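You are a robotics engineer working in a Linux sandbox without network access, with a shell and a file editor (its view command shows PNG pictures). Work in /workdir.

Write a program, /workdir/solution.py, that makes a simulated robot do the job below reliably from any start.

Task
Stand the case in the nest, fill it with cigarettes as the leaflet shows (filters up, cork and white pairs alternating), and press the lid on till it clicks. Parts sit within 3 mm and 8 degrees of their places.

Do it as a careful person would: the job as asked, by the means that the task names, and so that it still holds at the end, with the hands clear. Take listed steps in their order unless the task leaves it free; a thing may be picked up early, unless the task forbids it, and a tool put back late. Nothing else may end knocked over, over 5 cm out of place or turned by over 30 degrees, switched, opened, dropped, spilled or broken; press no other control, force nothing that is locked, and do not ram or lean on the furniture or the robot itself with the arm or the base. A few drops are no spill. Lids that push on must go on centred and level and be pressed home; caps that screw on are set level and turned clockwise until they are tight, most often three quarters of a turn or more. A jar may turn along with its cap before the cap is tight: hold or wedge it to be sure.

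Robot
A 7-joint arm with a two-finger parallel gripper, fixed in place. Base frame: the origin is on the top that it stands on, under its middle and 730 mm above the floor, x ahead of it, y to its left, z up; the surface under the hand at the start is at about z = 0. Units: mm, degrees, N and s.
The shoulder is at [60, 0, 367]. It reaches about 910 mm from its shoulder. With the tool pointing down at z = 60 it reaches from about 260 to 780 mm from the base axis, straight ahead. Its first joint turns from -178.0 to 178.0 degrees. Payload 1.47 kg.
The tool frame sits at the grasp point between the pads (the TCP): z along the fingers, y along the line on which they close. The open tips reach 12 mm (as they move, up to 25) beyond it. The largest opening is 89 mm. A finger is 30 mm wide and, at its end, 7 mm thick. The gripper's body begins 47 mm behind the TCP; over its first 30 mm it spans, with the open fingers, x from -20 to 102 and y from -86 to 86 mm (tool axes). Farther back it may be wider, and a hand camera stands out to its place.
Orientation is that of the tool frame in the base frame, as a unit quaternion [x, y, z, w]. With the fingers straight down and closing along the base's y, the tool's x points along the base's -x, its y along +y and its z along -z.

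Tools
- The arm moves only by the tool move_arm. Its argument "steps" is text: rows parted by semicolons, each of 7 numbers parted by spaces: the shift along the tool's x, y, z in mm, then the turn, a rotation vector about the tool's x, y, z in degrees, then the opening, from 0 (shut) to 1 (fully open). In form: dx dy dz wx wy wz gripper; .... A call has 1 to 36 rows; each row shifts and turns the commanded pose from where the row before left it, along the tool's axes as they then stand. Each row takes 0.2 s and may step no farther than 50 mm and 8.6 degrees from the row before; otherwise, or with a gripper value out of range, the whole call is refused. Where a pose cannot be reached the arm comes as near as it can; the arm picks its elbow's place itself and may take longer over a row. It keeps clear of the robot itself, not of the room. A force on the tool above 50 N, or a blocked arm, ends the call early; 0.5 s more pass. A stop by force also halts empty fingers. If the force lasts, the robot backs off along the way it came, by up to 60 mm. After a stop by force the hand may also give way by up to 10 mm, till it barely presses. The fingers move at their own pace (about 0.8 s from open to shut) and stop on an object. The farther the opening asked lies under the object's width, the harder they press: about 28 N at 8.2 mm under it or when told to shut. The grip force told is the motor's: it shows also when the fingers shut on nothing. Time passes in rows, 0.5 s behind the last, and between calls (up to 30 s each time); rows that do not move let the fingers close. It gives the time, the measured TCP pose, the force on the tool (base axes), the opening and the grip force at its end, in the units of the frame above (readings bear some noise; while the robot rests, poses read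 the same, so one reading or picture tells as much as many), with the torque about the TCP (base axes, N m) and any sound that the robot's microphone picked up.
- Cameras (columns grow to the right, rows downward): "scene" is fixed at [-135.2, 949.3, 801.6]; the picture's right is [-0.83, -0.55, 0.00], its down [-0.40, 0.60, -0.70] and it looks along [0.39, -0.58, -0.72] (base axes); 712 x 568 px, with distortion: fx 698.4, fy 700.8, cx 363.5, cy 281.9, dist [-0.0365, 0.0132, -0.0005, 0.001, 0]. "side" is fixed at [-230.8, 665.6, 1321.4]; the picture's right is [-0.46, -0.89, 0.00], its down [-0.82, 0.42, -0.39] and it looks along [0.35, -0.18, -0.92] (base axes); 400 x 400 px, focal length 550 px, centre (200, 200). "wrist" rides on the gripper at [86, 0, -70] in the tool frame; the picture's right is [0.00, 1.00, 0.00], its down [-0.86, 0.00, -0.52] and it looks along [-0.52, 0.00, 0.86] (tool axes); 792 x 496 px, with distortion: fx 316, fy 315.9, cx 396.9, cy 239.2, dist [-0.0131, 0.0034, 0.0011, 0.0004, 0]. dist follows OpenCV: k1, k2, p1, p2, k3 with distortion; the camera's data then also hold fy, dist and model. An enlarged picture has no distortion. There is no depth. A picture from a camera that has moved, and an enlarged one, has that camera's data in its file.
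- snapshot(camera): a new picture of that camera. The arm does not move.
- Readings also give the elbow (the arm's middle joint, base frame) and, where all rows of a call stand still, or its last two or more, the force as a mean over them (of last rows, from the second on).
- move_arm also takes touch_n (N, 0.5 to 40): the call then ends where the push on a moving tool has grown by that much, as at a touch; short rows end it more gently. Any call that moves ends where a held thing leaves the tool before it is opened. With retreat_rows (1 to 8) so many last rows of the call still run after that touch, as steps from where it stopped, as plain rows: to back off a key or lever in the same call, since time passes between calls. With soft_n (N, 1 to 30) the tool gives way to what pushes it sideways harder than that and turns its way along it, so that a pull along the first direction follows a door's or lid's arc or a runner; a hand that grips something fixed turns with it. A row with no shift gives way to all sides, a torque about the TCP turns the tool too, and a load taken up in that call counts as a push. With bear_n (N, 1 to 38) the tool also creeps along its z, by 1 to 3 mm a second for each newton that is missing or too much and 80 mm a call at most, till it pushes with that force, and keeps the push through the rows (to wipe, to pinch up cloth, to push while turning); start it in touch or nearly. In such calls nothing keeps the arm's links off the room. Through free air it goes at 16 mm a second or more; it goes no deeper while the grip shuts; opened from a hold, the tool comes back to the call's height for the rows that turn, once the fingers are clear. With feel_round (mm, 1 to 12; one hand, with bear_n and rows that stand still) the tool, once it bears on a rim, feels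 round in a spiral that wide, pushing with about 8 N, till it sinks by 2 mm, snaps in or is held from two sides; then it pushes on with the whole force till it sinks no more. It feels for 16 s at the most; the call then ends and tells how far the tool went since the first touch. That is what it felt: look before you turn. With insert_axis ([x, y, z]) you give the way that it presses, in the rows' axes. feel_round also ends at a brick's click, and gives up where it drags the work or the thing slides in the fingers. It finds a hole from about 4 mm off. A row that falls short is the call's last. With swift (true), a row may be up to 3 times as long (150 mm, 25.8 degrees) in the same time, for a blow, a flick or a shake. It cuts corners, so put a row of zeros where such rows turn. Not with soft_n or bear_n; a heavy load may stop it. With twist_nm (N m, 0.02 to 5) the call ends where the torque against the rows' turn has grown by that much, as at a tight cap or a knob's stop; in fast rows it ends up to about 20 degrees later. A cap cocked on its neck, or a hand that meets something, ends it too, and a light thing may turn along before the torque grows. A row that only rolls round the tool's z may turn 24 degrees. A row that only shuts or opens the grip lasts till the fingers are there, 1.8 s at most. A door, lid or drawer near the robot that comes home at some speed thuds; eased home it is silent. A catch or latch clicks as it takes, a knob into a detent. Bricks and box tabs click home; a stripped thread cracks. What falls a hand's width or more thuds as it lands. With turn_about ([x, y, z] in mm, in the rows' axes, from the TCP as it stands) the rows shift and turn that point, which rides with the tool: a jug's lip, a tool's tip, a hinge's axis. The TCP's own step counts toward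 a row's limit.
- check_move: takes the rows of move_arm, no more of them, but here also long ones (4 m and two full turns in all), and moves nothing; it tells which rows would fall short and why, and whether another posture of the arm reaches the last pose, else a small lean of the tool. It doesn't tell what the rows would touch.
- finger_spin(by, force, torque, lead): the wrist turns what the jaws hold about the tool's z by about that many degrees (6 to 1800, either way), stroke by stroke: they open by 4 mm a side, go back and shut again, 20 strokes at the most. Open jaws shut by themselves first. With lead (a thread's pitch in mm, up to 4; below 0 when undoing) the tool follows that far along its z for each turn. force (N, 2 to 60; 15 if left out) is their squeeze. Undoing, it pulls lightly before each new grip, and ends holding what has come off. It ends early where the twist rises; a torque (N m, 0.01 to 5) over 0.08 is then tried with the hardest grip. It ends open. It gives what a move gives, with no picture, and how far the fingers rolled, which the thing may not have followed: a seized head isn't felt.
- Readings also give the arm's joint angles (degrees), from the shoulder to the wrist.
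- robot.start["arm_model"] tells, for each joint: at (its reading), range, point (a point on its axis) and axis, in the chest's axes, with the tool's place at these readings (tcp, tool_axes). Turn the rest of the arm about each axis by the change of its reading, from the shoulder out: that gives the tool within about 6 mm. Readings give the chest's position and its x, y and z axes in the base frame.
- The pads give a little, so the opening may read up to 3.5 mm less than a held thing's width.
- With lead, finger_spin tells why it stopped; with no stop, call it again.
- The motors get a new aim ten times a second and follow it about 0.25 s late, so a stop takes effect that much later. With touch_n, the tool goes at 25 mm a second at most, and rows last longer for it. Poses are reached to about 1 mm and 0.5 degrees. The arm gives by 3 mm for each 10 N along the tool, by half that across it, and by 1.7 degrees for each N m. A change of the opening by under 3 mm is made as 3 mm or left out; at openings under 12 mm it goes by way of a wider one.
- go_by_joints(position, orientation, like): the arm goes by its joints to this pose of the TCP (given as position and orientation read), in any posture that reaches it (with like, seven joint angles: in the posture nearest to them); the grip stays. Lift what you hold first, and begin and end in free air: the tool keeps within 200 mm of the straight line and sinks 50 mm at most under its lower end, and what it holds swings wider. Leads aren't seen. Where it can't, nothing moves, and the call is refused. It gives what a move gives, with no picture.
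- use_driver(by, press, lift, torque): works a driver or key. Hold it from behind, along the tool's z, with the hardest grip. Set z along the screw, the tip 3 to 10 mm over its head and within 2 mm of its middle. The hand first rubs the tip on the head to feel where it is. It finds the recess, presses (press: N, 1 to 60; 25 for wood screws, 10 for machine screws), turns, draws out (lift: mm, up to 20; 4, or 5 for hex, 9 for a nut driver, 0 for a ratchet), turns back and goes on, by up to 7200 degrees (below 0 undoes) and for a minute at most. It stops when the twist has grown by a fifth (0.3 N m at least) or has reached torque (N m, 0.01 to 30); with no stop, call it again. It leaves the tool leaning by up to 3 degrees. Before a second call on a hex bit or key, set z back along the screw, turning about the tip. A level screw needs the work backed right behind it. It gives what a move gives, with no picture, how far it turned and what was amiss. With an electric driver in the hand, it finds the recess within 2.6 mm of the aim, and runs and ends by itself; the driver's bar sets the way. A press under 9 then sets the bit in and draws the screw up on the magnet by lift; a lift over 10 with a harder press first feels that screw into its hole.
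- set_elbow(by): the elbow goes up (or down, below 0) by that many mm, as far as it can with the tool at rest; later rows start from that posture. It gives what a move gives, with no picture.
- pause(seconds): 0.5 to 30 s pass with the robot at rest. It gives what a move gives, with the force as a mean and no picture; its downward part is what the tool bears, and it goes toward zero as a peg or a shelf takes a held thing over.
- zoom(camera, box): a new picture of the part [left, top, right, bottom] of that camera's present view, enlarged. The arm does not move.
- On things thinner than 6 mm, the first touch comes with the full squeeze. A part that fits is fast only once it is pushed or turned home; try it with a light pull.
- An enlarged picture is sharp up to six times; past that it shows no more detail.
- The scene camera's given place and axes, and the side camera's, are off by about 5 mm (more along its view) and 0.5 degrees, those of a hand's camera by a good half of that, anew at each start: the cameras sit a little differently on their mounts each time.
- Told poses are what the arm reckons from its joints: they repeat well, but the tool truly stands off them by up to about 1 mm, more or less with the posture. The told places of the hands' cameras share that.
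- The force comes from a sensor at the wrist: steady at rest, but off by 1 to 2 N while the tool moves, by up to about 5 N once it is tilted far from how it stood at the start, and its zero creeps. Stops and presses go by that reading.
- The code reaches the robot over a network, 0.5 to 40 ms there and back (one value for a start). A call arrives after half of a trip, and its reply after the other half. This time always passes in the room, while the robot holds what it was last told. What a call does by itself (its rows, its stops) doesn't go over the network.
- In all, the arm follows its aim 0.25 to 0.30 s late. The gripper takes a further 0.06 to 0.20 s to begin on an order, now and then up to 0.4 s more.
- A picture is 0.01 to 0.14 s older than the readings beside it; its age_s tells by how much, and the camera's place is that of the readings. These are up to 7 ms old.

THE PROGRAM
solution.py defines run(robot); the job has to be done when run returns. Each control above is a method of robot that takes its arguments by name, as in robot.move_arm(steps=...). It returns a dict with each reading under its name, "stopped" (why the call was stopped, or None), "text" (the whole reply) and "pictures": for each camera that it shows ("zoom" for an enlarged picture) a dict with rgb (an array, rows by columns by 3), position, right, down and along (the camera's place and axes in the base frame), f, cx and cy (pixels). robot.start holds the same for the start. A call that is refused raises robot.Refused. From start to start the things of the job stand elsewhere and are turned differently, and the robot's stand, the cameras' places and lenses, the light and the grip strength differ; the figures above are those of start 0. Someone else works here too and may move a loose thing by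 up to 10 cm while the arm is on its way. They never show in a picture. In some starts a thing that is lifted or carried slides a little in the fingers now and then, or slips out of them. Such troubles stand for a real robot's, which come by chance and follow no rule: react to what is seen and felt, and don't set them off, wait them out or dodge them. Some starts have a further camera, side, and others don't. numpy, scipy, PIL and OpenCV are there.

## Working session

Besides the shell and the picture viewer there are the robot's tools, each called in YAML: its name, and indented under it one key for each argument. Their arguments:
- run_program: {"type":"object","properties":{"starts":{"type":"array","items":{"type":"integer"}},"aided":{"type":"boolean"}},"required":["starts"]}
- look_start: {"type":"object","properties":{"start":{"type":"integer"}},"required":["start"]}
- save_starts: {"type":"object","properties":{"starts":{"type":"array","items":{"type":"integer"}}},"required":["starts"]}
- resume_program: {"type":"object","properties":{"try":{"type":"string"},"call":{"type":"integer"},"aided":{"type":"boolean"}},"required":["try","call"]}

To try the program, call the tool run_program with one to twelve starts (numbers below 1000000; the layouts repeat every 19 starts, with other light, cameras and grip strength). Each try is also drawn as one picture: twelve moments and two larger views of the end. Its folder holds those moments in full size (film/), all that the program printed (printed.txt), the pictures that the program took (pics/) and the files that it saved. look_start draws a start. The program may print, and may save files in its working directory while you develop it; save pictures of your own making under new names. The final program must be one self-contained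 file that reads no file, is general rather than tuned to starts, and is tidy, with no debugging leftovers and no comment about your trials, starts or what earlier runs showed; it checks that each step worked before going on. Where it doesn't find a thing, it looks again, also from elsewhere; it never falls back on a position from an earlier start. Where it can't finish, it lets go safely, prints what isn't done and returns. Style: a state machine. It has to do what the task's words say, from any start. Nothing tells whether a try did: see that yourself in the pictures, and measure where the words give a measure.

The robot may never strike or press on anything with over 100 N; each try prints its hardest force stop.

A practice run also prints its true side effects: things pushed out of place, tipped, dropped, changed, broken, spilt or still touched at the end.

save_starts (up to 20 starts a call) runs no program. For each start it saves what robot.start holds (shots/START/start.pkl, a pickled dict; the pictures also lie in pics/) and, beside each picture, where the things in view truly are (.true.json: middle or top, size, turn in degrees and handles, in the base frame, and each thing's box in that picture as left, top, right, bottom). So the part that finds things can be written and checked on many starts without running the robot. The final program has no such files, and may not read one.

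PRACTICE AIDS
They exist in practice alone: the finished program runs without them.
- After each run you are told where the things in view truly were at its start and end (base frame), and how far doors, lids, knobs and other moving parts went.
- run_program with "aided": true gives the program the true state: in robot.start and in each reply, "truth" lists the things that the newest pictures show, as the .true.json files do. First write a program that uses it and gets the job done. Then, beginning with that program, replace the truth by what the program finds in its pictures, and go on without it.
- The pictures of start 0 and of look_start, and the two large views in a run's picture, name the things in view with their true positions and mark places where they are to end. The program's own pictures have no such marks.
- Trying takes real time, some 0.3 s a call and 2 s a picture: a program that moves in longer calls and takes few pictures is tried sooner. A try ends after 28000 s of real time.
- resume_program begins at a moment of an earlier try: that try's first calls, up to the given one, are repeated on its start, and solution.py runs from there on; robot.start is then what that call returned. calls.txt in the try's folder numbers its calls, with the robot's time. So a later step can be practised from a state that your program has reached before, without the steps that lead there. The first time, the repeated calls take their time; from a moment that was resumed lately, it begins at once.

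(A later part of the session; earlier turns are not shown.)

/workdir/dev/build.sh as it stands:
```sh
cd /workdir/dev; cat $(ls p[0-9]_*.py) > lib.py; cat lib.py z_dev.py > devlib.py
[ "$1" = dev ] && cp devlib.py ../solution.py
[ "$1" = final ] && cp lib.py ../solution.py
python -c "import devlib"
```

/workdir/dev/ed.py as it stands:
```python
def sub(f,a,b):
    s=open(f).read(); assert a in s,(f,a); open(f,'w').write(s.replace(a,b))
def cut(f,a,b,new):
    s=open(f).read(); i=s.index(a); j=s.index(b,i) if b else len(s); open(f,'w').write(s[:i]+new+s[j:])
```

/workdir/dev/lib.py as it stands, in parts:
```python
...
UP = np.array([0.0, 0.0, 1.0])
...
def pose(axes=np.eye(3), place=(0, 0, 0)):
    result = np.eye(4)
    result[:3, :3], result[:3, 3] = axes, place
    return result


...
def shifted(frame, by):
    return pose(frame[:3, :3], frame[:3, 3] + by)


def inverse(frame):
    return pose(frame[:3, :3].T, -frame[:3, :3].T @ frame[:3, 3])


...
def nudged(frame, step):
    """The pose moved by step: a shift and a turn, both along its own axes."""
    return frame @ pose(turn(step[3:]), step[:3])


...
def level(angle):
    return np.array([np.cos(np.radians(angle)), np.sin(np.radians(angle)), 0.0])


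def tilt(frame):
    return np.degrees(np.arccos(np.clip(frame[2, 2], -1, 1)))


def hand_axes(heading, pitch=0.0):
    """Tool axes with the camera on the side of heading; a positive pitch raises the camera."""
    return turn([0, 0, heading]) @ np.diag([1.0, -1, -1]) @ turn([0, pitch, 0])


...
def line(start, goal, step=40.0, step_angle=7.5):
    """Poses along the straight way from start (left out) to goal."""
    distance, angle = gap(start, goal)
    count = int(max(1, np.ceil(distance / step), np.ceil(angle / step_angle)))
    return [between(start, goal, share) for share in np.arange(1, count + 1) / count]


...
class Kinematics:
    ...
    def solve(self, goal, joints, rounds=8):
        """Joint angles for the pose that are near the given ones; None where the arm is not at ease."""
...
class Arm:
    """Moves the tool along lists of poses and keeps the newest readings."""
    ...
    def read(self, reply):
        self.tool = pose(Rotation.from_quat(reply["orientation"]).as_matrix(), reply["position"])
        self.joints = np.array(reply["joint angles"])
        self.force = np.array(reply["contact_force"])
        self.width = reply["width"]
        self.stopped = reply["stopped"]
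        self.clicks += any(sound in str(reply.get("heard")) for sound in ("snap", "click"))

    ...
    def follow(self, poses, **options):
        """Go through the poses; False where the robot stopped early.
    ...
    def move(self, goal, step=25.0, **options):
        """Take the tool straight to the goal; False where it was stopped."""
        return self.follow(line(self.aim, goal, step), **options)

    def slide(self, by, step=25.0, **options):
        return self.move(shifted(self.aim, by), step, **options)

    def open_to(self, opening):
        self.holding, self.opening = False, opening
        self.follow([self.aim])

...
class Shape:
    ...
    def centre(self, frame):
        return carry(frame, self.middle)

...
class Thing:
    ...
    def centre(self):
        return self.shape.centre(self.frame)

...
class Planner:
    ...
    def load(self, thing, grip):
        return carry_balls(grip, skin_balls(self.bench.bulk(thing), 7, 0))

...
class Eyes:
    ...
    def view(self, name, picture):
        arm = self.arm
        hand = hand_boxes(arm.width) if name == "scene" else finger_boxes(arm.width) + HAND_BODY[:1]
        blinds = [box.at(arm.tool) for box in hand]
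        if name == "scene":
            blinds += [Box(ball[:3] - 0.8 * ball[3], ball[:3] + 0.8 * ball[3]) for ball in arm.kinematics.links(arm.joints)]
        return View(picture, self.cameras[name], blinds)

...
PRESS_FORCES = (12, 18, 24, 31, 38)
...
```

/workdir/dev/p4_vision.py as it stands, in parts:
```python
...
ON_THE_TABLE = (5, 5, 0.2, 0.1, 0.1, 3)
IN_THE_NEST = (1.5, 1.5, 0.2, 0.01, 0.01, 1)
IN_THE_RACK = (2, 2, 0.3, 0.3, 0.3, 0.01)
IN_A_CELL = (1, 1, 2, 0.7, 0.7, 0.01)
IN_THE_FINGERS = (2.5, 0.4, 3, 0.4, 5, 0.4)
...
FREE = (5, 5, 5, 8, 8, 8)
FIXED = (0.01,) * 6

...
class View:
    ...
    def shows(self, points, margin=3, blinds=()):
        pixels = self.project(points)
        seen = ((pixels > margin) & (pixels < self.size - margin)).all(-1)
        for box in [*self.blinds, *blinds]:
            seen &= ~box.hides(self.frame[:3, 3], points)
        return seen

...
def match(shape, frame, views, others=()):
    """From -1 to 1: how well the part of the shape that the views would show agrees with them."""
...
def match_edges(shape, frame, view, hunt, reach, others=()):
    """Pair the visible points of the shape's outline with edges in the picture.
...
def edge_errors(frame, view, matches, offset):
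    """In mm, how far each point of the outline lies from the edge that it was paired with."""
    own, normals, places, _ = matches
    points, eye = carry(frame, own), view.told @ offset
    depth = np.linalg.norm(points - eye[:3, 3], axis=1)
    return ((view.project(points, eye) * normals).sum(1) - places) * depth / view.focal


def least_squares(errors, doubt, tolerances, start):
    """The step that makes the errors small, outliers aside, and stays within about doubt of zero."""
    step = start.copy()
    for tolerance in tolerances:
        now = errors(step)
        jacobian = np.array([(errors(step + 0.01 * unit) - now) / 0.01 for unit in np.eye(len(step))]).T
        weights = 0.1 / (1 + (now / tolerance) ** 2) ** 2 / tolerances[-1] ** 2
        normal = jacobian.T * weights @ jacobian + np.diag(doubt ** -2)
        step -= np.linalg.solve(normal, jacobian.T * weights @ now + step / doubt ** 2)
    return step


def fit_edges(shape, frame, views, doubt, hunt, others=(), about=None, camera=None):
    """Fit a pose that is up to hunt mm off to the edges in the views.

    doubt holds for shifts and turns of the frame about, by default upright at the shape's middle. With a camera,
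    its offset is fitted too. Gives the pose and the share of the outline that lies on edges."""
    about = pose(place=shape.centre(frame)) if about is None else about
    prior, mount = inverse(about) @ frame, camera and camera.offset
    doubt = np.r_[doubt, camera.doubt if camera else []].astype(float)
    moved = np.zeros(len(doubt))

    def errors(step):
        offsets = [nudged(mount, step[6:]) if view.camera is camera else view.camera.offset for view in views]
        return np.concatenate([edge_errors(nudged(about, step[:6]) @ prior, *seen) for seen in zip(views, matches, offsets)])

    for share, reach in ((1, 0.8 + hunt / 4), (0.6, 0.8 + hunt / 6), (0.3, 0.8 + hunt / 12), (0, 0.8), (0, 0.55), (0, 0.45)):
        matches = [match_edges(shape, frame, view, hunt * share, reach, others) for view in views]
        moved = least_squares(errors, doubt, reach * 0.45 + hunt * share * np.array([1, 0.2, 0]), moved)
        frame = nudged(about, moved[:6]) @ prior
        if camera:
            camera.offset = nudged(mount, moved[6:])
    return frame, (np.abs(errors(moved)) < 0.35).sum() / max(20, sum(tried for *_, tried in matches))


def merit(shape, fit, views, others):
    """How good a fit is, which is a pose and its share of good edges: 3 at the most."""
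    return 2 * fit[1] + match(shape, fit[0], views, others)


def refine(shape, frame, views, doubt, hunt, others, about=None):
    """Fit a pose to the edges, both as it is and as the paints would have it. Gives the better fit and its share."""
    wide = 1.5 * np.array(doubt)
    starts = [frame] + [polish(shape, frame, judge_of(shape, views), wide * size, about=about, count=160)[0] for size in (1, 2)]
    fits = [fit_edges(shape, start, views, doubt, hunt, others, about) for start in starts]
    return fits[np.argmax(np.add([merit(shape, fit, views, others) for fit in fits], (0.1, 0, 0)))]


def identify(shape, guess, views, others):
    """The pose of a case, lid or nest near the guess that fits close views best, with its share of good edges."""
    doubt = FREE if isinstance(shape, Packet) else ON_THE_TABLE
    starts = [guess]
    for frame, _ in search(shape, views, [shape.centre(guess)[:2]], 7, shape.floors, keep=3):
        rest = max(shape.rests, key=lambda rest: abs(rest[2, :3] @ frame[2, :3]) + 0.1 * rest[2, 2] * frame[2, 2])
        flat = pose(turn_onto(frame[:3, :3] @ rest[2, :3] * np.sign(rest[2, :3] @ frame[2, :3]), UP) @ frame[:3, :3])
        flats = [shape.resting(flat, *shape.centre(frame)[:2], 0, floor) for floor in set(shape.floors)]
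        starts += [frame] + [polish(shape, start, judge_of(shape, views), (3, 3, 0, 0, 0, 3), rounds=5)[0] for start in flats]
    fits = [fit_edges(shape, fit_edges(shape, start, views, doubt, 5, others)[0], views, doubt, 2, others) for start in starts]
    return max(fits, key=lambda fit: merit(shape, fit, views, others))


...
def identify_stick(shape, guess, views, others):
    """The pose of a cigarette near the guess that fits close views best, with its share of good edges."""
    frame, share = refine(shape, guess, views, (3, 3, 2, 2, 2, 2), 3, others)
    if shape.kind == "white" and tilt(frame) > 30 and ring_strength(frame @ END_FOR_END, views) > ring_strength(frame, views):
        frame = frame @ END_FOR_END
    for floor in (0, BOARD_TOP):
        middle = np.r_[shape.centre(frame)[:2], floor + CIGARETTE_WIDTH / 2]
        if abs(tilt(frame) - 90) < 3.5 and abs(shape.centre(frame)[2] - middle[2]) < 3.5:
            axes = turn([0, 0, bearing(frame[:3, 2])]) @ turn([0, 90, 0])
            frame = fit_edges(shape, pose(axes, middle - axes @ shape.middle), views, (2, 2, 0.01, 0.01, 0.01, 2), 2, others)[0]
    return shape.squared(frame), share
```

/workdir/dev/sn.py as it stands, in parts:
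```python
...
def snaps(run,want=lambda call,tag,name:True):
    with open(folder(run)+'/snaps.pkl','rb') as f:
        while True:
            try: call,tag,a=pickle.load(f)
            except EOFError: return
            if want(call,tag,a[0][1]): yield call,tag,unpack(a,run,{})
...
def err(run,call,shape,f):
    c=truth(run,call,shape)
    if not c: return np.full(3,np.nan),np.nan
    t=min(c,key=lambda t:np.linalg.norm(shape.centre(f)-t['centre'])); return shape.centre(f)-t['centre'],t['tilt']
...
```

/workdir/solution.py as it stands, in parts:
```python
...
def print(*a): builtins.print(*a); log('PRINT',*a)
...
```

View /tmp/m.jpg

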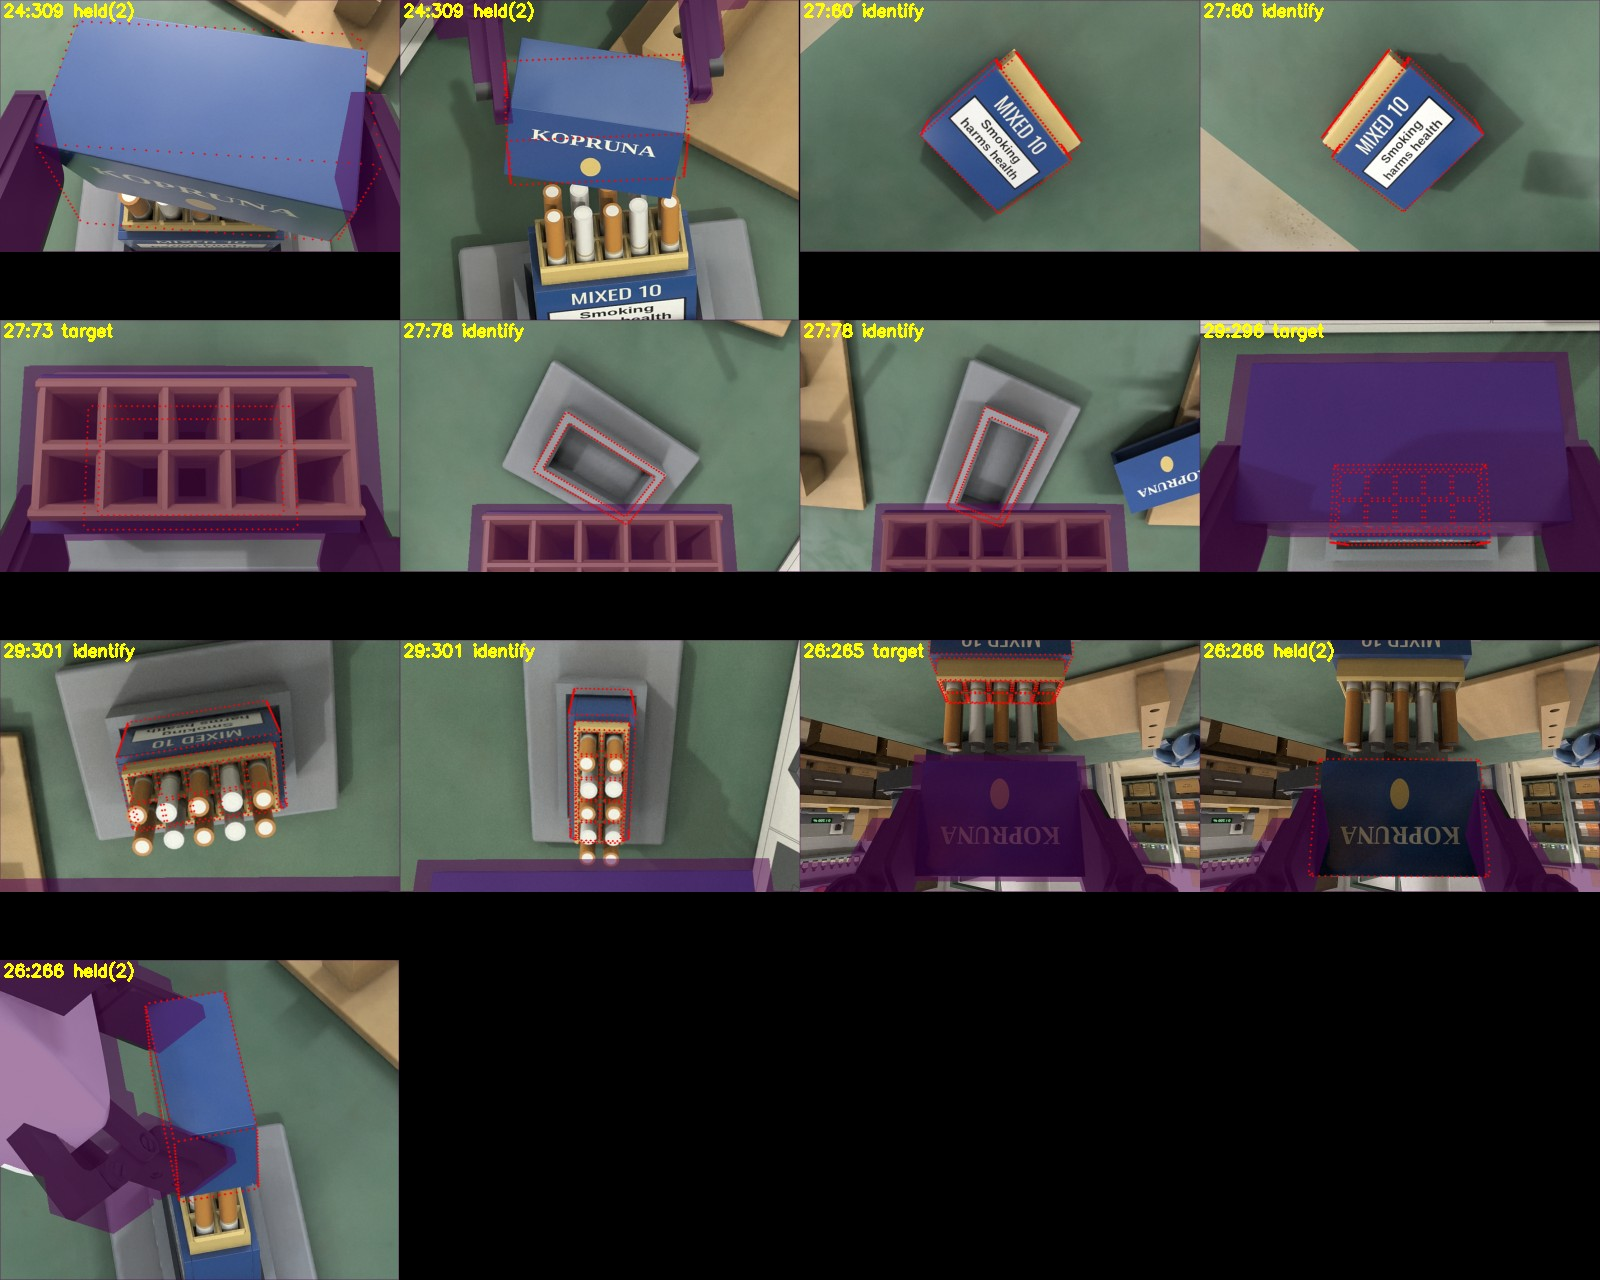

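```bash
cd /workdir/dev; sed -n 266,272p ../runs/016_start26/calls.txt; cat > x_feel.py <<'EOF'
import numpy as np
from scipy.spatial.transform import Rotation
OFF=(0,0); FORCE=15; WIDE=3
def run(robot):
    s=robot.start; R=Rotation.from_quat(s['orientation']).as_matrix(); g=63.5/88.9
    def rows(v,n): return '; '.join(' '.join(f'{x:.4f}' for x in [*(R.T@np.array(v)/n),0,0,0,g]) for _ in range(n))
    def show(tag,r):
        T=r.get('truth') or []; T=T['things'] if isinstance(T,dict) else T
        print(tag,r['position'],r['contact_force'],r['width'],r.get('heard'),(r['stopped'] or '')[:200],[(t['name'][:8],t['centre'],t['tilt']) for t in T if t['name'] in('case lid','cigarette case')])
    print('lean',np.degrees(np.arccos(-R[2,2])),R[:,0].round(2),s['position'])
    show('aside',robot.move_arm(steps=rows((*OFF,0),1)))
    show('down',robot.move_arm(steps=rows((0,0,-54),18),touch_n=4))
    r=robot.move_arm(steps=rows((0,0,0),6),bear_n=FORCE,feel_round=WIDE,insert_axis=list(R.T@[0,0,-1])); show('feel',r); print(r['text'][-900:])
    robot.snapshot(camera='scene'); show('rest',robot.pause(seconds=0.5))
    g=1; show('open',robot.move_arm(steps=rows((0,0,0),1))); robot.snapshot(camera='scene'); show('rest',robot.pause(seconds=0.5))
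EOF
cp x_feel.py ../solution.py
```

```text
266 421.7 s move_arm
267 425.9 s move_arm
268 426.9 s pause
269 428.1 s move_arm
270 429.3 s move_arm
271 432.1 s move_arm
272 432.1 s zoom
```

resume_program:
  try: "016_start26"
  call: 267
  aided: true

```text
start 26: the program ran to its end; ended at 444 s after 8 calls; force stops 0; side effects: none; picture: runs/017_start26/film.png
truly, at the start (base frame, mm): packing nest middle [269.0, 354.0, 18.0], turned -39.0 degrees; cigarette case middle [217.0, 72.0, 47.0], turned -155.0 degrees; cork-tipped cigarette middle [231.0, 621.0, 61.0], turned 86.0 degrees; cork-tipped cigarette middle [228.0, 566.0, 61.0], turned 86.0 degrees; cork-tipped cigarette middle [224.0, 511.0, 61.0], turned 86.0 degrees; cork-tipped cigarette middle [311.0, 615.0, 61.0], turned 86.0 degrees; cork-tipped cigarette middle [307.0, 560.0, 61.0], turned 86.0 degrees; cork-tipped cigarette middle [304.0, 505.0, 61.0], turned 86.0 degrees; white-tipped cigarette middle [328.0, 166.0, 61.0], turned 82.0 degrees; white-tipped cigarette middle [320.0, 117.0, 61.0], turned 82.0 degrees; white-tipped cigarette middle [313.0, 67.0, 61.0], turned 82.0 degrees; white-tipped cigarette middle [306.0, 18.0, 61.0], turned 82.0 degrees; case lid middle [376.0, 36.0, 24.0], turned -47.0 degrees; case leaflet middle [549.0, 255.0, 133.0], turned -92.0 degrees; white tip stand middle [277.0, 98.0, 23.0], turned -98.0 degrees; cork tip stand middle [267.0, 563.0, 23.0], turned -94.0 degrees
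truly, at the end (base frame, mm): packing nest middle [269.0, 354.0, 18.0], turned -39.0 degrees; cigarette case middle [269.0, 353.0, 50.0], turned 142.0 degrees; cork-tipped cigarette middle [246.0, 364.0, 68.0], turned 85.0 degrees; cork-tipped cigarette middle [266.0, 349.0, 68.0], turned 82.0 degrees; cork-tipped cigarette middle [286.0, 333.0, 68.0], turned 67.0 degrees; cork-tipped cigarette middle [254.0, 374.0, 68.0], turned 82.0 degrees; cork-tipped cigarette middle [274.0, 358.0, 68.0], turned 82.0 degrees; cork-tipped cigarette middle [292.0, 343.0, 68.0], turned 76.0 degrees; white-tipped cigarette middle [264.0, 366.0, 68.0], turned 111.0 degrees; white-tipped cigarette middle [256.0, 356.0, 68.0], turned 123.0 degrees; white-tipped cigarette middle [283.0, 351.0, 68.0], turned 126.0 degrees; white-tipped cigarette middle [275.0, 340.0, 68.0], turned 127.0 degrees; case lid middle [270.0, 355.0, 102.0], turned -38.0 degrees; cork tip stand middle [269.0, 562.0, 23.0], turned -94.0 degrees; case leaflet middle [549.0, 255.0, 133.0], turned -92.0 degrees; white tip stand middle [277.0, 98.0, 23.0], turned -98.0 degrees
lean 44.687864671566416 [ 0.44  0.56 -0.7 ] [281.8, 368.2, 119.7]
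aside [281.7, 368.2, 119.9] [-0.5, 1.7, -2.1] 71.0 None  [('cigarett', [270.0, 354.0, 50.0], 0), ('case lid', [269.0, 353.0, 108.0], 0)]
down [281.8, 368.4, 119.7] [-0.9, 1.8, -2.0] 71.0 None stopped in row 3: the force on the tool changed by as much as was asked; the commanded pose now lies on the row's line, as far along as the tool got [('cigarett', [270.0, 354.0, 50.0], 0), ('case lid', [269.0, 353.0, 108.0], 1)]
feel [282.1, 370.2, 112.3] [0.0, 1.3, -2.5] 71.0 None stopped in row 6: it sank and bears again, or is held from two sides; the commanded pose is now the measured one [('cigarett', [269.0, 353.0, 50.0], 0), ('case lid', [270.0, 354.0, 102.0], 4)]
clock: 440.8
position: [282.1, 370.2, 112.3]
orientation: [0.822, 0.393, -0.365, 0.191]
contact_force: [0.0, 1.3, -2.5]
mean force: [-0.1, 2.3, 6.16]
moment: [-0.4, 0.17, 0.1]
width: 71.0
gripper_force: 27.6
joint angles: [85.7, 61.1, -41.6, 79.6, 29.6, 102.8, -14.3]
elbow: [115.0, 271.8, 473.9]
joints allow a turn about the tool's z of: [210.0, -220.0]
the tool went since the first touch: [0.1, 1.9, -7.2]
chest position: [0.1, -0.0, 367.0]
chest axes: [[1.0, 0.0, 0.0], [0.0, 1.0, 0.0], [0.0, 0.0, 1.0]]
stopped in row 6: it sank and bears again, or is held from two sides; the commanded pose is now the measured one
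rest [282.1, 370.4, 112.3] [0.2, 1.4, -2.7] 71.0 None  [('cigarett', [269.0, 353.0, 50.0], 0), ('case lid', [270.0, 354.0, 102.0], 4)]
open [282.1, 370.3, 112.2] [-0.1, 1.4, -2.6] 88.8 None  [('cigarett', [269.0, 353.0, 50.0], 0), ('case lid', [270.0, 355.0, 102.0], 4)]
rest [282.0, 370.4, 112.2] [0.0, 1.4, -2.5] 88.8 None  [('cigarett', [269.0, 353.0, 50.0], 0), ('case lid', [270.0, 355.0, 102.0], 4)]
```

```bash
cd /workdir/dev; for r in 016_start20 016_start37; do grep -B3 -A1 "lowered lid" ../runs/$r/log.txt | cut -c1-150; grep snap ../runs/$r/log.txt; done; cat > x_feel.py <<'EOF'

def run(robot):
    import pickle
    OFF,FORCE,WIDE=PARAMS
    first=pickle.load(open('/workdir/runs/016_start26/rec.pkl','rb'))[2]
    robot.start.setdefault('arm_model',first['arm_model']); robot.start.setdefault('stopped',None)
    a=Arm(robot); a.opening=63.5
    def show(tag):
        T=robot.snapshot(camera='scene').get('truth') or []; T=T['things'] if isinstance(T,dict) else T
        print(tag,a.tool[:3,3],a.force,a.clicks,(a.stopped or '')[17:70],[(t['centre'],t['tilt']) for t in T if t['name'] in('case lid','cigarette case')])
    a.slide(level(142)*OFF[0]+level(52)*OFF[1]); z=a.tool[2,3]
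    a.slide(-UP*55,4,touch_n=4); show('down')
    if z-a.tool[2,3]<48:
        a.follow([a.aim]*2,bear_n=FORCE,feel_round=WIDE,insert_axis=list(-a.tool[2,:3])); show('feel')
    a.open_to(88); a.slide(-a.tool[:3,2]*55); a.slide(UP*60); show('open')
    a.opening=0; a.move(pose(hand_axes(142),(270,354,122+25+40)),40); a.slide(-UP*25); a.slide(-UP*22,2.5,touch_n=4); show('touch')
    for f in PRESS_FORCES:
        a.follow([a.aim]*8,bear_n=f); show(f)
        if a.clicks: break
    a.slide(UP*50); show('end')
EOF
(cat lib.py x_feel.py; echo "PARAMS=((0,-2),9,3)") > ../solution.py
```

```text
[264]   target case [236.2 340.   50.3] tilt 0.0 moved [-0.5 -0.1 -0.1] 0.1deg q0.82 m0.90 err [ 1.2 -0.   0.3] tilt 0
[265]   held(2) lid [236.1 339.9 152.7] tilt 0.0 moved [-0.3 -0.3  0.1] 0.2deg q0.69 m0.86 err [ 1.1 -0.1  0.7] tilt 1
[267]   REPLY move_arm stopped in row 17: touch [257.9, 338.0, 102.7] | None [0.4, -0.2, 1.8] 72.4
[268] lowered lid [235.9 339.5  75.7] [0.4 0.  1.6]
[274] identify lid [236.1 340.1 100.4] tilt 0.2 moved [0.1 0.7 0.7] 0.3deg q0.89 m0.97 err [1.1 0.1 1.4] tilt 0
[278]   REPLY move_arm  [236.7, 340.8, 146.2] | snap [0.5, -3.4, 11.4] 0.0
[269]   REPLY move_arm stopped in row 10: touch [530.9, 72.2, 48.8] | None [-0.8, 0.6, 0.5] 46.8
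[273]   held(1) lid [540.   59.9  37.2] tilt 90.1 moved [ 0.1 -0.2 -0.1] 1.4deg q0.59 m0.98 err [-0.   0.9  3.2] tilt 92
[275]   REPLY move_arm stopped in row 10: touch [533.6, 67.5, 47.9] | None [-0.9, -0.2, 0.6] 46.8
[276] lowered lid [522.1  43.4  22.4] [-0.5  0.1  0. ]
[282] identify lid [540.9  56.7  18.3] tilt 90.0 moved [-0.3 -1.2 -4. ] 0.3deg q0.96 m0.94 err [-0.1 -0.3  0.3] tilt 90
--
[294]   target case [336.5 383.9  50.8] tilt 0.0 moved [-0.3  0.3  0.1] 0.1deg q0.69 m0.92 err [ 1.5 -1.1  0.8] tilt 0
[295]   held(2) lid [336.8 383.4 152.9] tilt 0.3 moved [-0.2 -0.4 -0.2] 0.4deg q0.73 m0.88 err [ 1.8 -0.6  1.9] tilt 0
[297]   REPLY move_arm stopped in row 17: touch [348.0, 390.7, 114.1] | None [0.4, -0.9, 0.0] 72.1
[298] lowered lid [337.  384.2  76.4] [ 1.1 -2.5  0.5]
[304] identify lid [336.  384.8  99.7] tilt 1.4 moved [-1.   0.5 -0.7] 1.4deg q0.71 m0.97 err [ 1.  -0.2  0.7] tilt 0
[309]   REPLY move_arm  [338.8, 385.9, 146.6] | snap [-0.5, -5.7, 18.8] 0.0
```

resume_program:
  try: "016_start26"
  call: 266
  aided: true

```text
start 26: the program ran to its end; ended at 462 s after 21 calls; force stops 0; side effects: none; picture: runs/018_start26/film.png
truly, at the start (base frame, mm): packing nest middle [269.0, 354.0, 18.0], turned -39.0 degrees; cigarette case middle [217.0, 72.0, 47.0], turned -155.0 degrees; cork-tipped cigarette middle [231.0, 621.0, 61.0], turned 86.0 degrees; cork-tipped cigarette middle [228.0, 566.0, 61.0], turned 86.0 degrees; cork-tipped cigarette middle [224.0, 511.0, 61.0], turned 86.0 degrees; cork-tipped cigarette middle [311.0, 615.0, 61.0], turned 86.0 degrees; cork-tipped cigarette middle [307.0, 560.0, 61.0], turned 86.0 degrees; cork-tipped cigarette middle [304.0, 505.0, 61.0], turned 86.0 degrees; white-tipped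 cigarette middle [328.0, 166.0, 61.0], turned 82.0 degrees; white-tipped cigarette middle [320.0, 117.0, 61.0], turned 82.0 degrees; white-tipped cigarette middle [313.0, 67.0, 61.0], turned 82.0 degrees; white-tipped cigarette middle [306.0, 18.0, 61.0], turned 82.0 degrees; case lid middle [376.0, 36.0, 24.0], turned -47.0 degrees; case leaflet middle [549.0, 255.0, 133.0], turned -92.0 degrees; white tip stand middle [277.0, 98.0, 23.0], turned -98.0 degrees; cork tip stand middle [267.0, 563.0, 23.0], turned -94.0 degrees
truly, at the end (base frame, mm): packing nest middle [269.0, 354.0, 18.0], turned -39.0 degrees; cigarette case middle [269.0, 354.0, 50.0], turned 140.0 degrees; cork-tipped cigarette middle [246.0, 365.0, 68.0], turned 84.0 degrees; cork-tipped cigarette middle [266.0, 349.0, 68.0], turned 81.0 degrees; cork-tipped cigarette middle [286.0, 333.0, 68.0], turned 66.0 degrees; cork-tipped cigarette middle [254.0, 375.0, 68.0], turned 81.0 degrees; cork-tipped cigarette middle [274.0, 359.0, 68.0], turned 81.0 degrees; cork-tipped cigarette middle [292.0, 343.0, 68.0], turned 75.0 degrees; white-tipped cigarette middle [264.0, 366.0, 68.0], turned 110.0 degrees; white-tipped cigarette middle [256.0, 357.0, 68.0], turned 122.0 degrees; white-tipped cigarette middle [283.0, 351.0, 68.0], turned 125.0 degrees; white-tipped cigarette middle [275.0, 340.0, 68.0], turned 125.0 degrees; case lid middle [269.0, 354.0, 98.0], turned -40.0 degrees; cork tip stand middle [269.0, 562.0, 23.0], turned -94.0 degrees; case leaflet middle [549.0, 255.0, 133.0], turned -92.0 degrees; white tip stand middle [277.0, 98.0, 23.0], turned -98.0 degrees
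down [280.7 367.7 119.6] [-0.1  1.3 -1.6] 0 : the force on the tool changed by as much as was ask [([269.0, 353.0, 50.0], 0), ([268.0, 352.0, 108.0], 0)]
feel [281.2 367.2 113.3] [3.4 2.7 4.6] 0  [([269.0, 353.0, 50.0], 1), ([269.0, 352.0, 102.0], 0)]
open [302.  395.9 208.5] [ 0.2  1.4 -2.4] 0  [([270.0, 354.0, 50.0], 0), ([269.0, 353.0, 102.0], 1)]
touch [270.5 354.5 150.1] [0.3 0.  0.2] 0  the force on the tool changed by as much as was aske [([270.0, 354.0, 50.0], 0), ([270.0, 354.0, 101.0], 1)]
12 [271.3 356.2 148.3] [-0.3 -1.5 11.6] 0  [([270.0, 354.0, 50.0], 0), ([270.0, 355.0, 100.0], 3)]
18 [271.7 356.6 147.1] [ 0.3 -2.7 16.8] 0  [([270.0, 354.0, 50.0], 0), ([270.0, 355.0, 99.0], 4)]
24 [272.5 357.5 146.4] [-0.3 -3.7 22.1] 1  [([270.0, 355.0, 50.0], 2), ([271.0, 356.0, 98.0], 3)]
end [270.5 353.4 186.2] [ 0.5  0.4 -0.3] 1  [([269.0, 354.0, 50.0], 0), ([269.0, 354.0, 98.0], 0)]
```

```bash
cd /workdir/dev; python - <<'EOF'
from ed import sub
sub('x_feel.py','''    for f in PRESS_FORCES:
        a.follow([a.aim]*8,bear_n=f); show(f)''','''    spot=a.tool[:3,3]
    for f in (7,11,15,19,24,30,38):
        back=(spot-a.tool[:3,3]+0.15*a.force)*(1,1,0)
        a.follow(line(a.aim,shifted(a.aim,back),9)+[shifted(a.aim,back)]*5,bear_n=f); show(f)''')
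EOF
(cat lib.py x_feel.py; echo "PARAMS=((2.5,2.5),9,4)") > ../solution.py
```

```text
(no output)
```

resume_program:
  try: "016_start26"
  call: 266
  aided: true

```text
start 26: the program ran to its end; ended at 463 s after 25 calls; force stops 0; side effects: none; picture: runs/019_start26/film.png
truly, at the start (base frame, mm): packing nest middle [269.0, 354.0, 18.0], turned -39.0 degrees; cigarette case middle [217.0, 72.0, 47.0], turned -155.0 degrees; cork-tipped cigarette middle [231.0, 621.0, 61.0], turned 86.0 degrees; cork-tipped cigarette middle [228.0, 566.0, 61.0], turned 86.0 degrees; cork-tipped cigarette middle [224.0, 511.0, 61.0], turned 86.0 degrees; cork-tipped cigarette middle [311.0, 615.0, 61.0], turned 86.0 degrees; cork-tipped cigarette middle [307.0, 560.0, 61.0], turned 86.0 degrees; cork-tipped cigarette middle [304.0, 505.0, 61.0], turned 86.0 degrees; white-tipped cigarette middle [328.0, 166.0, 61.0], turned 82.0 degrees; white-tipped cigarette middle [320.0, 117.0, 61.0], turned 82.0 degrees; white-tipped cigarette middle [313.0, 67.0, 61.0], turned 82.0 degrees; white-tipped cigarette middle [306.0, 18.0, 61.0], turned 82.0 degrees; case lid middle [376.0, 36.0, 24.0], turned -47.0 degrees; case leaflet middle [549.0, 255.0, 133.0], turned -92.0 degrees; white tip stand middle [277.0, 98.0, 23.0], turned -98.0 degrees; cork tip stand middle [267.0, 563.0, 23.0], turned -94.0 degrees
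truly, at the end (base frame, mm): packing nest middle [269.0, 354.0, 18.0], turned -39.0 degrees; cigarette case middle [269.0, 355.0, 50.0], turned 141.0 degrees; case lid middle [269.0, 355.0, 98.0], turned -39.0 degrees; cork tip stand middle [269.0, 562.0, 23.0], turned -94.0 degrees; case leaflet middle [549.0, 255.0, 133.0], turned -92.0 degrees; white tip stand middle [277.0, 98.0, 23.0], turned -98.0 degrees
down [281.5 372.7 121.5] [-0.1  1.3 -0.7] 0 : the force on the tool changed by as much as was ask [([270.0, 354.0, 50.0], 0), ([269.0, 357.0, 110.0], 0)]
feel [283.7 370.4 115.2] [ 0.1  1.5 -2.3] 0  it sank and bears again, or is held from two sides;  [([270.0, 353.0, 51.0], 2), ([271.0, 355.0, 105.0], 4)]
open [307.7 403.4 213. ] [ 0.   1.5 -2.5] 0  [([270.0, 354.0, 50.0], 0), ([269.0, 356.0, 104.0], 6)]
touch [270.3 353.5 153.9] [0.6 0.2 0.3] 0  the force on the tool changed by as much as was aske [([270.0, 354.0, 50.0], 0), ([269.0, 356.0, 104.0], 6)]
7 [271.3 354.6 152.8] [ 0.5 -0.9  4.2] 0  [([270.0, 354.0, 50.0], 0), ([270.0, 357.0, 103.0], 6)]
11 [271.3 354.1 151.7] [ 1.8 -0.9  9.6] 0  [([270.0, 354.0, 50.0], 0), ([270.0, 357.0, 102.0], 7)]
15 [271.5 353.3 149.8] [ 0.7 -3.3 15. ] 0  [([270.0, 354.0, 50.0], 0), ([270.0, 356.0, 101.0], 5)]
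19 [271.6 352.3 148. ] [ 3.2 -5.6 17.4] 0  [([269.0, 355.0, 50.0], 0), ([270.0, 356.0, 100.0], 4)]
24 [271.4 351.9 146.6] [ 3.4 -9.  22.7] 1  [([269.0, 355.0, 50.0], 1), ([270.0, 356.0, 98.0], 2)]
end [266.9 350.9 187.2] [ 0.5  0.2 -0.5] 1  [([269.0, 355.0, 50.0], 0), ([269.0, 355.0, 98.0], 0)]
```

```bash
cd /workdir/dev; python - <<'EOF'
from ed import sub,cut
cut('p4_vision.py','def least_squares','def merit','''def least_squares(errors, doubt, tolerances, start):
    """The step that makes the errors small, outliers aside, and stays within about doubt of zero."""
    step, free = start.copy(), doubt > 0
    for tolerance in tolerances:
        now = errors(step)
        jacobian = np.array([(errors(step + 0.01 * unit) - now) / 0.01 for unit in np.eye(len(step))[free]]).T
        weights = 0.1 / (1 + (now / tolerance) ** 2) ** 2 / tolerances[-1] ** 2
        normal = jacobian.T * weights @ jacobian + np.diag(doubt[free] ** -2)
        step[free] -= np.linalg.solve(normal, jacobian.T * weights @ now + step[free] / doubt[free] ** 2)
    return step


def fit_edges(shape, frame, views, doubt, hunt, others=(), about=None, camera=None, wobble=0):
    """Fit a pose that is up to hunt mm off to the edges in the views.

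    doubt holds for shifts and turns of the frame about, by default upright at the shape's middle. With a camera,
    its offset is fitted too. Each view may be off by about wobble mm. Gives the pose and the share of the outline
    that lies on edges; that tends to a half where hardly any of the outline shows."""
    about = pose(place=shape.centre(frame)) if about is None else about
    prior, mount = inverse(about) @ frame, camera and camera.offset
    doubt = np.r_[doubt, camera.doubt if camera else FIXED, np.full(3 * len(views), wobble)].astype(float)
    moved = np.zeros(len(doubt))

    def frames(step):
        common = nudged(about, step[:6]) @ prior
        return [shifted(common, shift) for shift in step[12:].reshape(-1, 3)]

    def errors(step):
        offsets = [nudged(mount, step[6:12]) if view.camera is camera else view.camera.offset for view in views]
        return np.concatenate([edge_errors(*seen) for seen in zip(frames(step), views, matches, offsets)])

    for share, reach in ((1, 0.8 + hunt / 4), (0.6, 0.8 + hunt / 6), (0.3, 0.8 + hunt / 12), (0, 0.8), (0, 0.55), (0, 0.45)):
        matches = [match_edges(shape, frame, view, hunt * share, reach, others) for frame, view in zip(frames(moved), views)]
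        moved = least_squares(errors, doubt, reach * 0.45 + hunt * share * np.array([1, 0.2, 0]), moved)
        if camera:
            camera.offset = nudged(mount, moved[6:12])
    good, tried = (np.abs(errors(moved)) < 0.35).sum(), sum(count for *_, count in matches)
    return nudged(about, moved[:6]) @ prior, (good + max(0, 20 - tried) / 2) / max(20, tried)


''')
s=open('p4_vision.py').read()
s=s.replace('FIXED = (0.01,) * 6','FIXED = (0,) * 6\nWOBBLE = 0.5').replace('0.01, 0.01, 1)','0, 0, 1)').replace('0.3, 0.3, 0.3, 0.01)','0.3, 0.3, 0.3, 0)').replace('0.7, 0.7, 0.01)','0.7, 0.7, 0)').replace('(2, 2, 0.01, 0.01, 0.01, 2), 2, others)','(2, 2, 0, 0, 0, 2), 2, others, wobble=WOBBLE)')
s=s.replace('def refine(shape, frame, views, doubt, hunt, others, about=None):','def refine(shape, frame, views, doubt, hunt, others, about=None, wobble=0):').replace('fit_edges(shape, start, views, doubt, hunt, others, about) for','fit_edges(shape, start, views, doubt, hunt, others, about, wobble=wobble) for')
s=s.replace('''    fits = [fit_edges(shape, fit_edges(shape, start, views, doubt, 5, others)[0], views, doubt, 2, others) for start in starts]
''','''    starts = [fit_edges(shape, start, views, doubt, 5, others, wobble=WOBBLE)[0] for start in starts]
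    fits = [fit_edges(shape, start, views, doubt, 2, others, wobble=WOBBLE) for start in starts]
''').replace('(3, 3, 2, 2, 2, 2), 3, others)','(3, 3, 2, 2, 2, 2), 3, others, wobble=WOBBLE)')
open('p4_vision.py','w').write(s)
EOF
sh build.sh; cat > t_id.py <<'EOF'
from sn import *
import sys
for run in sys.argv[1:]:
    for call,tag,(sh,guess,views,others,(f0,q0)) in snaps(run,lambda c,t,n:t=='identify'):
        f,q=identify(sh,guess,views,others); e0,t=err(run,call,sh,f0); e,_=err(run,call,sh,f)
        print(run[-2:],call,sh.name,f'old e{np.linalg.norm(e0):.1f} dt{tilt(f0)-t:.1f} q{q0:.2f} | e{np.linalg.norm(e):.1f} dt{tilt(f)-t:.1f} q{q:.2f} m{match(sh,f,views,others):.2f}')
EOF
(python t_id.py 016_start29 016_start20 016_start33 > /tmp/a.txt 2>&1 &); python t_id.py 016_start24 016_start26 016_start27 016_start37 > /tmp/b.txt 2>&1; sleep 15; cat /tmp/a.txt /tmp/b.txt | awk '{printf "%-62s", $0; if (NR%2==0) print ""}'
```

```text
24 40 lid old e0.8 dt-1.0 q0.88 | e0.8 dt-1.1 q0.93 m1.00     24 44 case old e0.8 dt-0.0 q0.81 | e0.9 dt0.0 q0.88 m0.92     
24 66 case old e0.8 dt0.7 q0.82 | e1.0 dt0.4 q0.86 m0.83      24 270 lid old e0.6 dt-0.6 q0.81 | e0.7 dt-1.0 q0.93 m1.00    
24 276 lid old e0.6 dt-0.8 q0.76 | e1.1 dt-1.1 q0.96 m1.00    24 282 lid old e0.7 dt-0.7 q0.84 | e0.8 dt-0.6 q0.96 m0.99    
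24 288 lid old e0.4 dt-0.7 q0.85 | e0.6 dt-0.8 q0.96 m0.96    24 294 lid old e0.6 dt-0.9 q0.86 | e0.8 dt-0.9 q0.97 m0.95    
24 300 lid old e0.7 dt-0.9 q0.75 | e1.2 dt0.0 q0.87 m0.96     26 39 lid old e1.4 dt1.0 q0.78 | e2.6 dt-0.0 q0.88 m1.02      
26 41 case old e1.2 dt0.7 q0.98 | e1.2 dt0.7 q0.98 m0.77      26 65 case old e1.7 dt0.7 q0.77 | e1.5 dt0.4 q0.91 m0.78      
26 250 lid old e1.6 dt1.0 q0.71 | e2.5 dt0.0 q0.89 m1.02      26 275 lid old e4.2 dt-0.2 q0.61 | e1.9 dt0.3 q0.87 m0.92     
26 299 case old e143.5 dt178.1 q0.38 | e147.8 dt177.2 q0.38 m0.4726 303 nest old e1.8 dt0.0 q0.43 | e1.9 dt0.0 q0.92 m0.77     
26 312 nest old e2.3 dt0.0 q0.70 | e1.5 dt0.0 q0.99 m0.97     26 321 case old e1.3 dt-0.4 q0.61 | e1.9 dt-0.0 q0.81 m0.88   
26 348 case old e1.5 dt-0.3 q0.87 | e1.4 dt0.6 q0.87 m0.92    27 39 lid old e0.9 dt0.1 q0.76 | e1.3 dt-0.4 q0.97 m0.87      
27 43 case old e1.2 dt-0.3 q0.66 | e1.4 dt-0.0 q0.78 m0.92    27 60 case old e3.0 dt3.6 q0.59 | e1.1 dt-0.5 q0.73 m0.92     
27 78 nest old e0.5 dt0.0 q0.49 | e0.5 dt0.0 q0.98 m0.99      27 92 nest old e0.5 dt0.0 q0.82 | e0.4 dt0.0 q1.00 m0.69      
27 96 case old e66.1 dt-10.7 q0.30 | e65.2 dt-9.3 q0.28 m0.64 27 105 case old e1.5 dt-0.2 q0.80 | e1.6 dt-0.2 q0.89 m1.00   
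27 123 case old e0.7 dt0.8 q0.66 | e0.8 dt0.5 q0.77 m0.71     27 145 case old e1.7 dt1.2 q0.77 | e1.7 dt1.0 q0.80 m0.87     
27 341 lid old e1.1 dt-0.3 q0.83 | e1.2 dt-0.3 q0.96 m0.86    27 377 lid old e0.4 dt0.7 q0.87 | e0.5 dt0.7 q0.95 m0.75      
27 399 lid old e0.5 dt0.5 q0.82 | e0.6 dt0.7 q0.79 m0.97      27 409 lid old e1.4 dt1.7 q0.74 | e1.8 dt1.7 q0.76 m0.94      
37 40 lid old e1.5 dt-0.7 q0.87 | e2.0 dt-1.0 q0.97 m0.99     37 44 case old e3.1 dt0.1 q0.75 | e2.9 dt0.1 q0.75 m0.83      
37 66 case old e0.4 dt1.0 q0.87 | e0.6 dt0.9 q0.86 m0.90      37 253 lid old e2.8 dt-1.1 q0.86 | e2.7 dt-1.1 q0.98 m1.00    
37 282 lid old e0.5 dt-0.0 q0.96 | e0.5 dt-0.0 q0.96 m0.94    37 304 lid old e1.2 dt1.4 q0.71 | e1.4 dt1.7 q0.74 m0.97      
37 315 lid old e2.9 dt1.8 q0.74 | e2.3 dt1.8 q0.75 m0.98      
```

```bash
cd /workdir/dev; ls; wc -l p*.py z_dev.py; cat build.sh
```

```text
build.sh
devlib.py
e1.py
e2.py
e3.py
e4.py
ed.py
ld.py
lib.py
mont.py
old
p1_geometry.py
p2_arm.py
p3_shapes.py
p4_vision.py
p5_bench.py
p6_planner.py
p7_eyes.py
p8_job.py
par.sh
rect.py
resnap.py
rp.py
slides.py
sn.py
t_cal.py
t_close.py
t_dims.py
t_id.py
t_plan.py
t_survey.py
t_util.py
v.py
v16
why.py
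why2.py
why3.py
why4.py
why5.py
x_feel.py
xlib.py
z_dev.py
   179 p1_geometry.py
   200 p2_arm.py
   252 p3_shapes.py
   452 p4_vision.py
   212 p5_bench.py
   192 p6_planner.py
   200 p7_eyes.py
   320 p8_job.py
    94 z_dev.py
  2101 total
cd /workdir/dev; cat $(ls p[0-9]_*.py) > lib.py; cat lib.py z_dev.py > devlib.py
[ "$1" = dev ] && cp devlib.py ../solution.py
[ "$1" = final ] && cp lib.py ../solution.py
python -c "import devlib"
```

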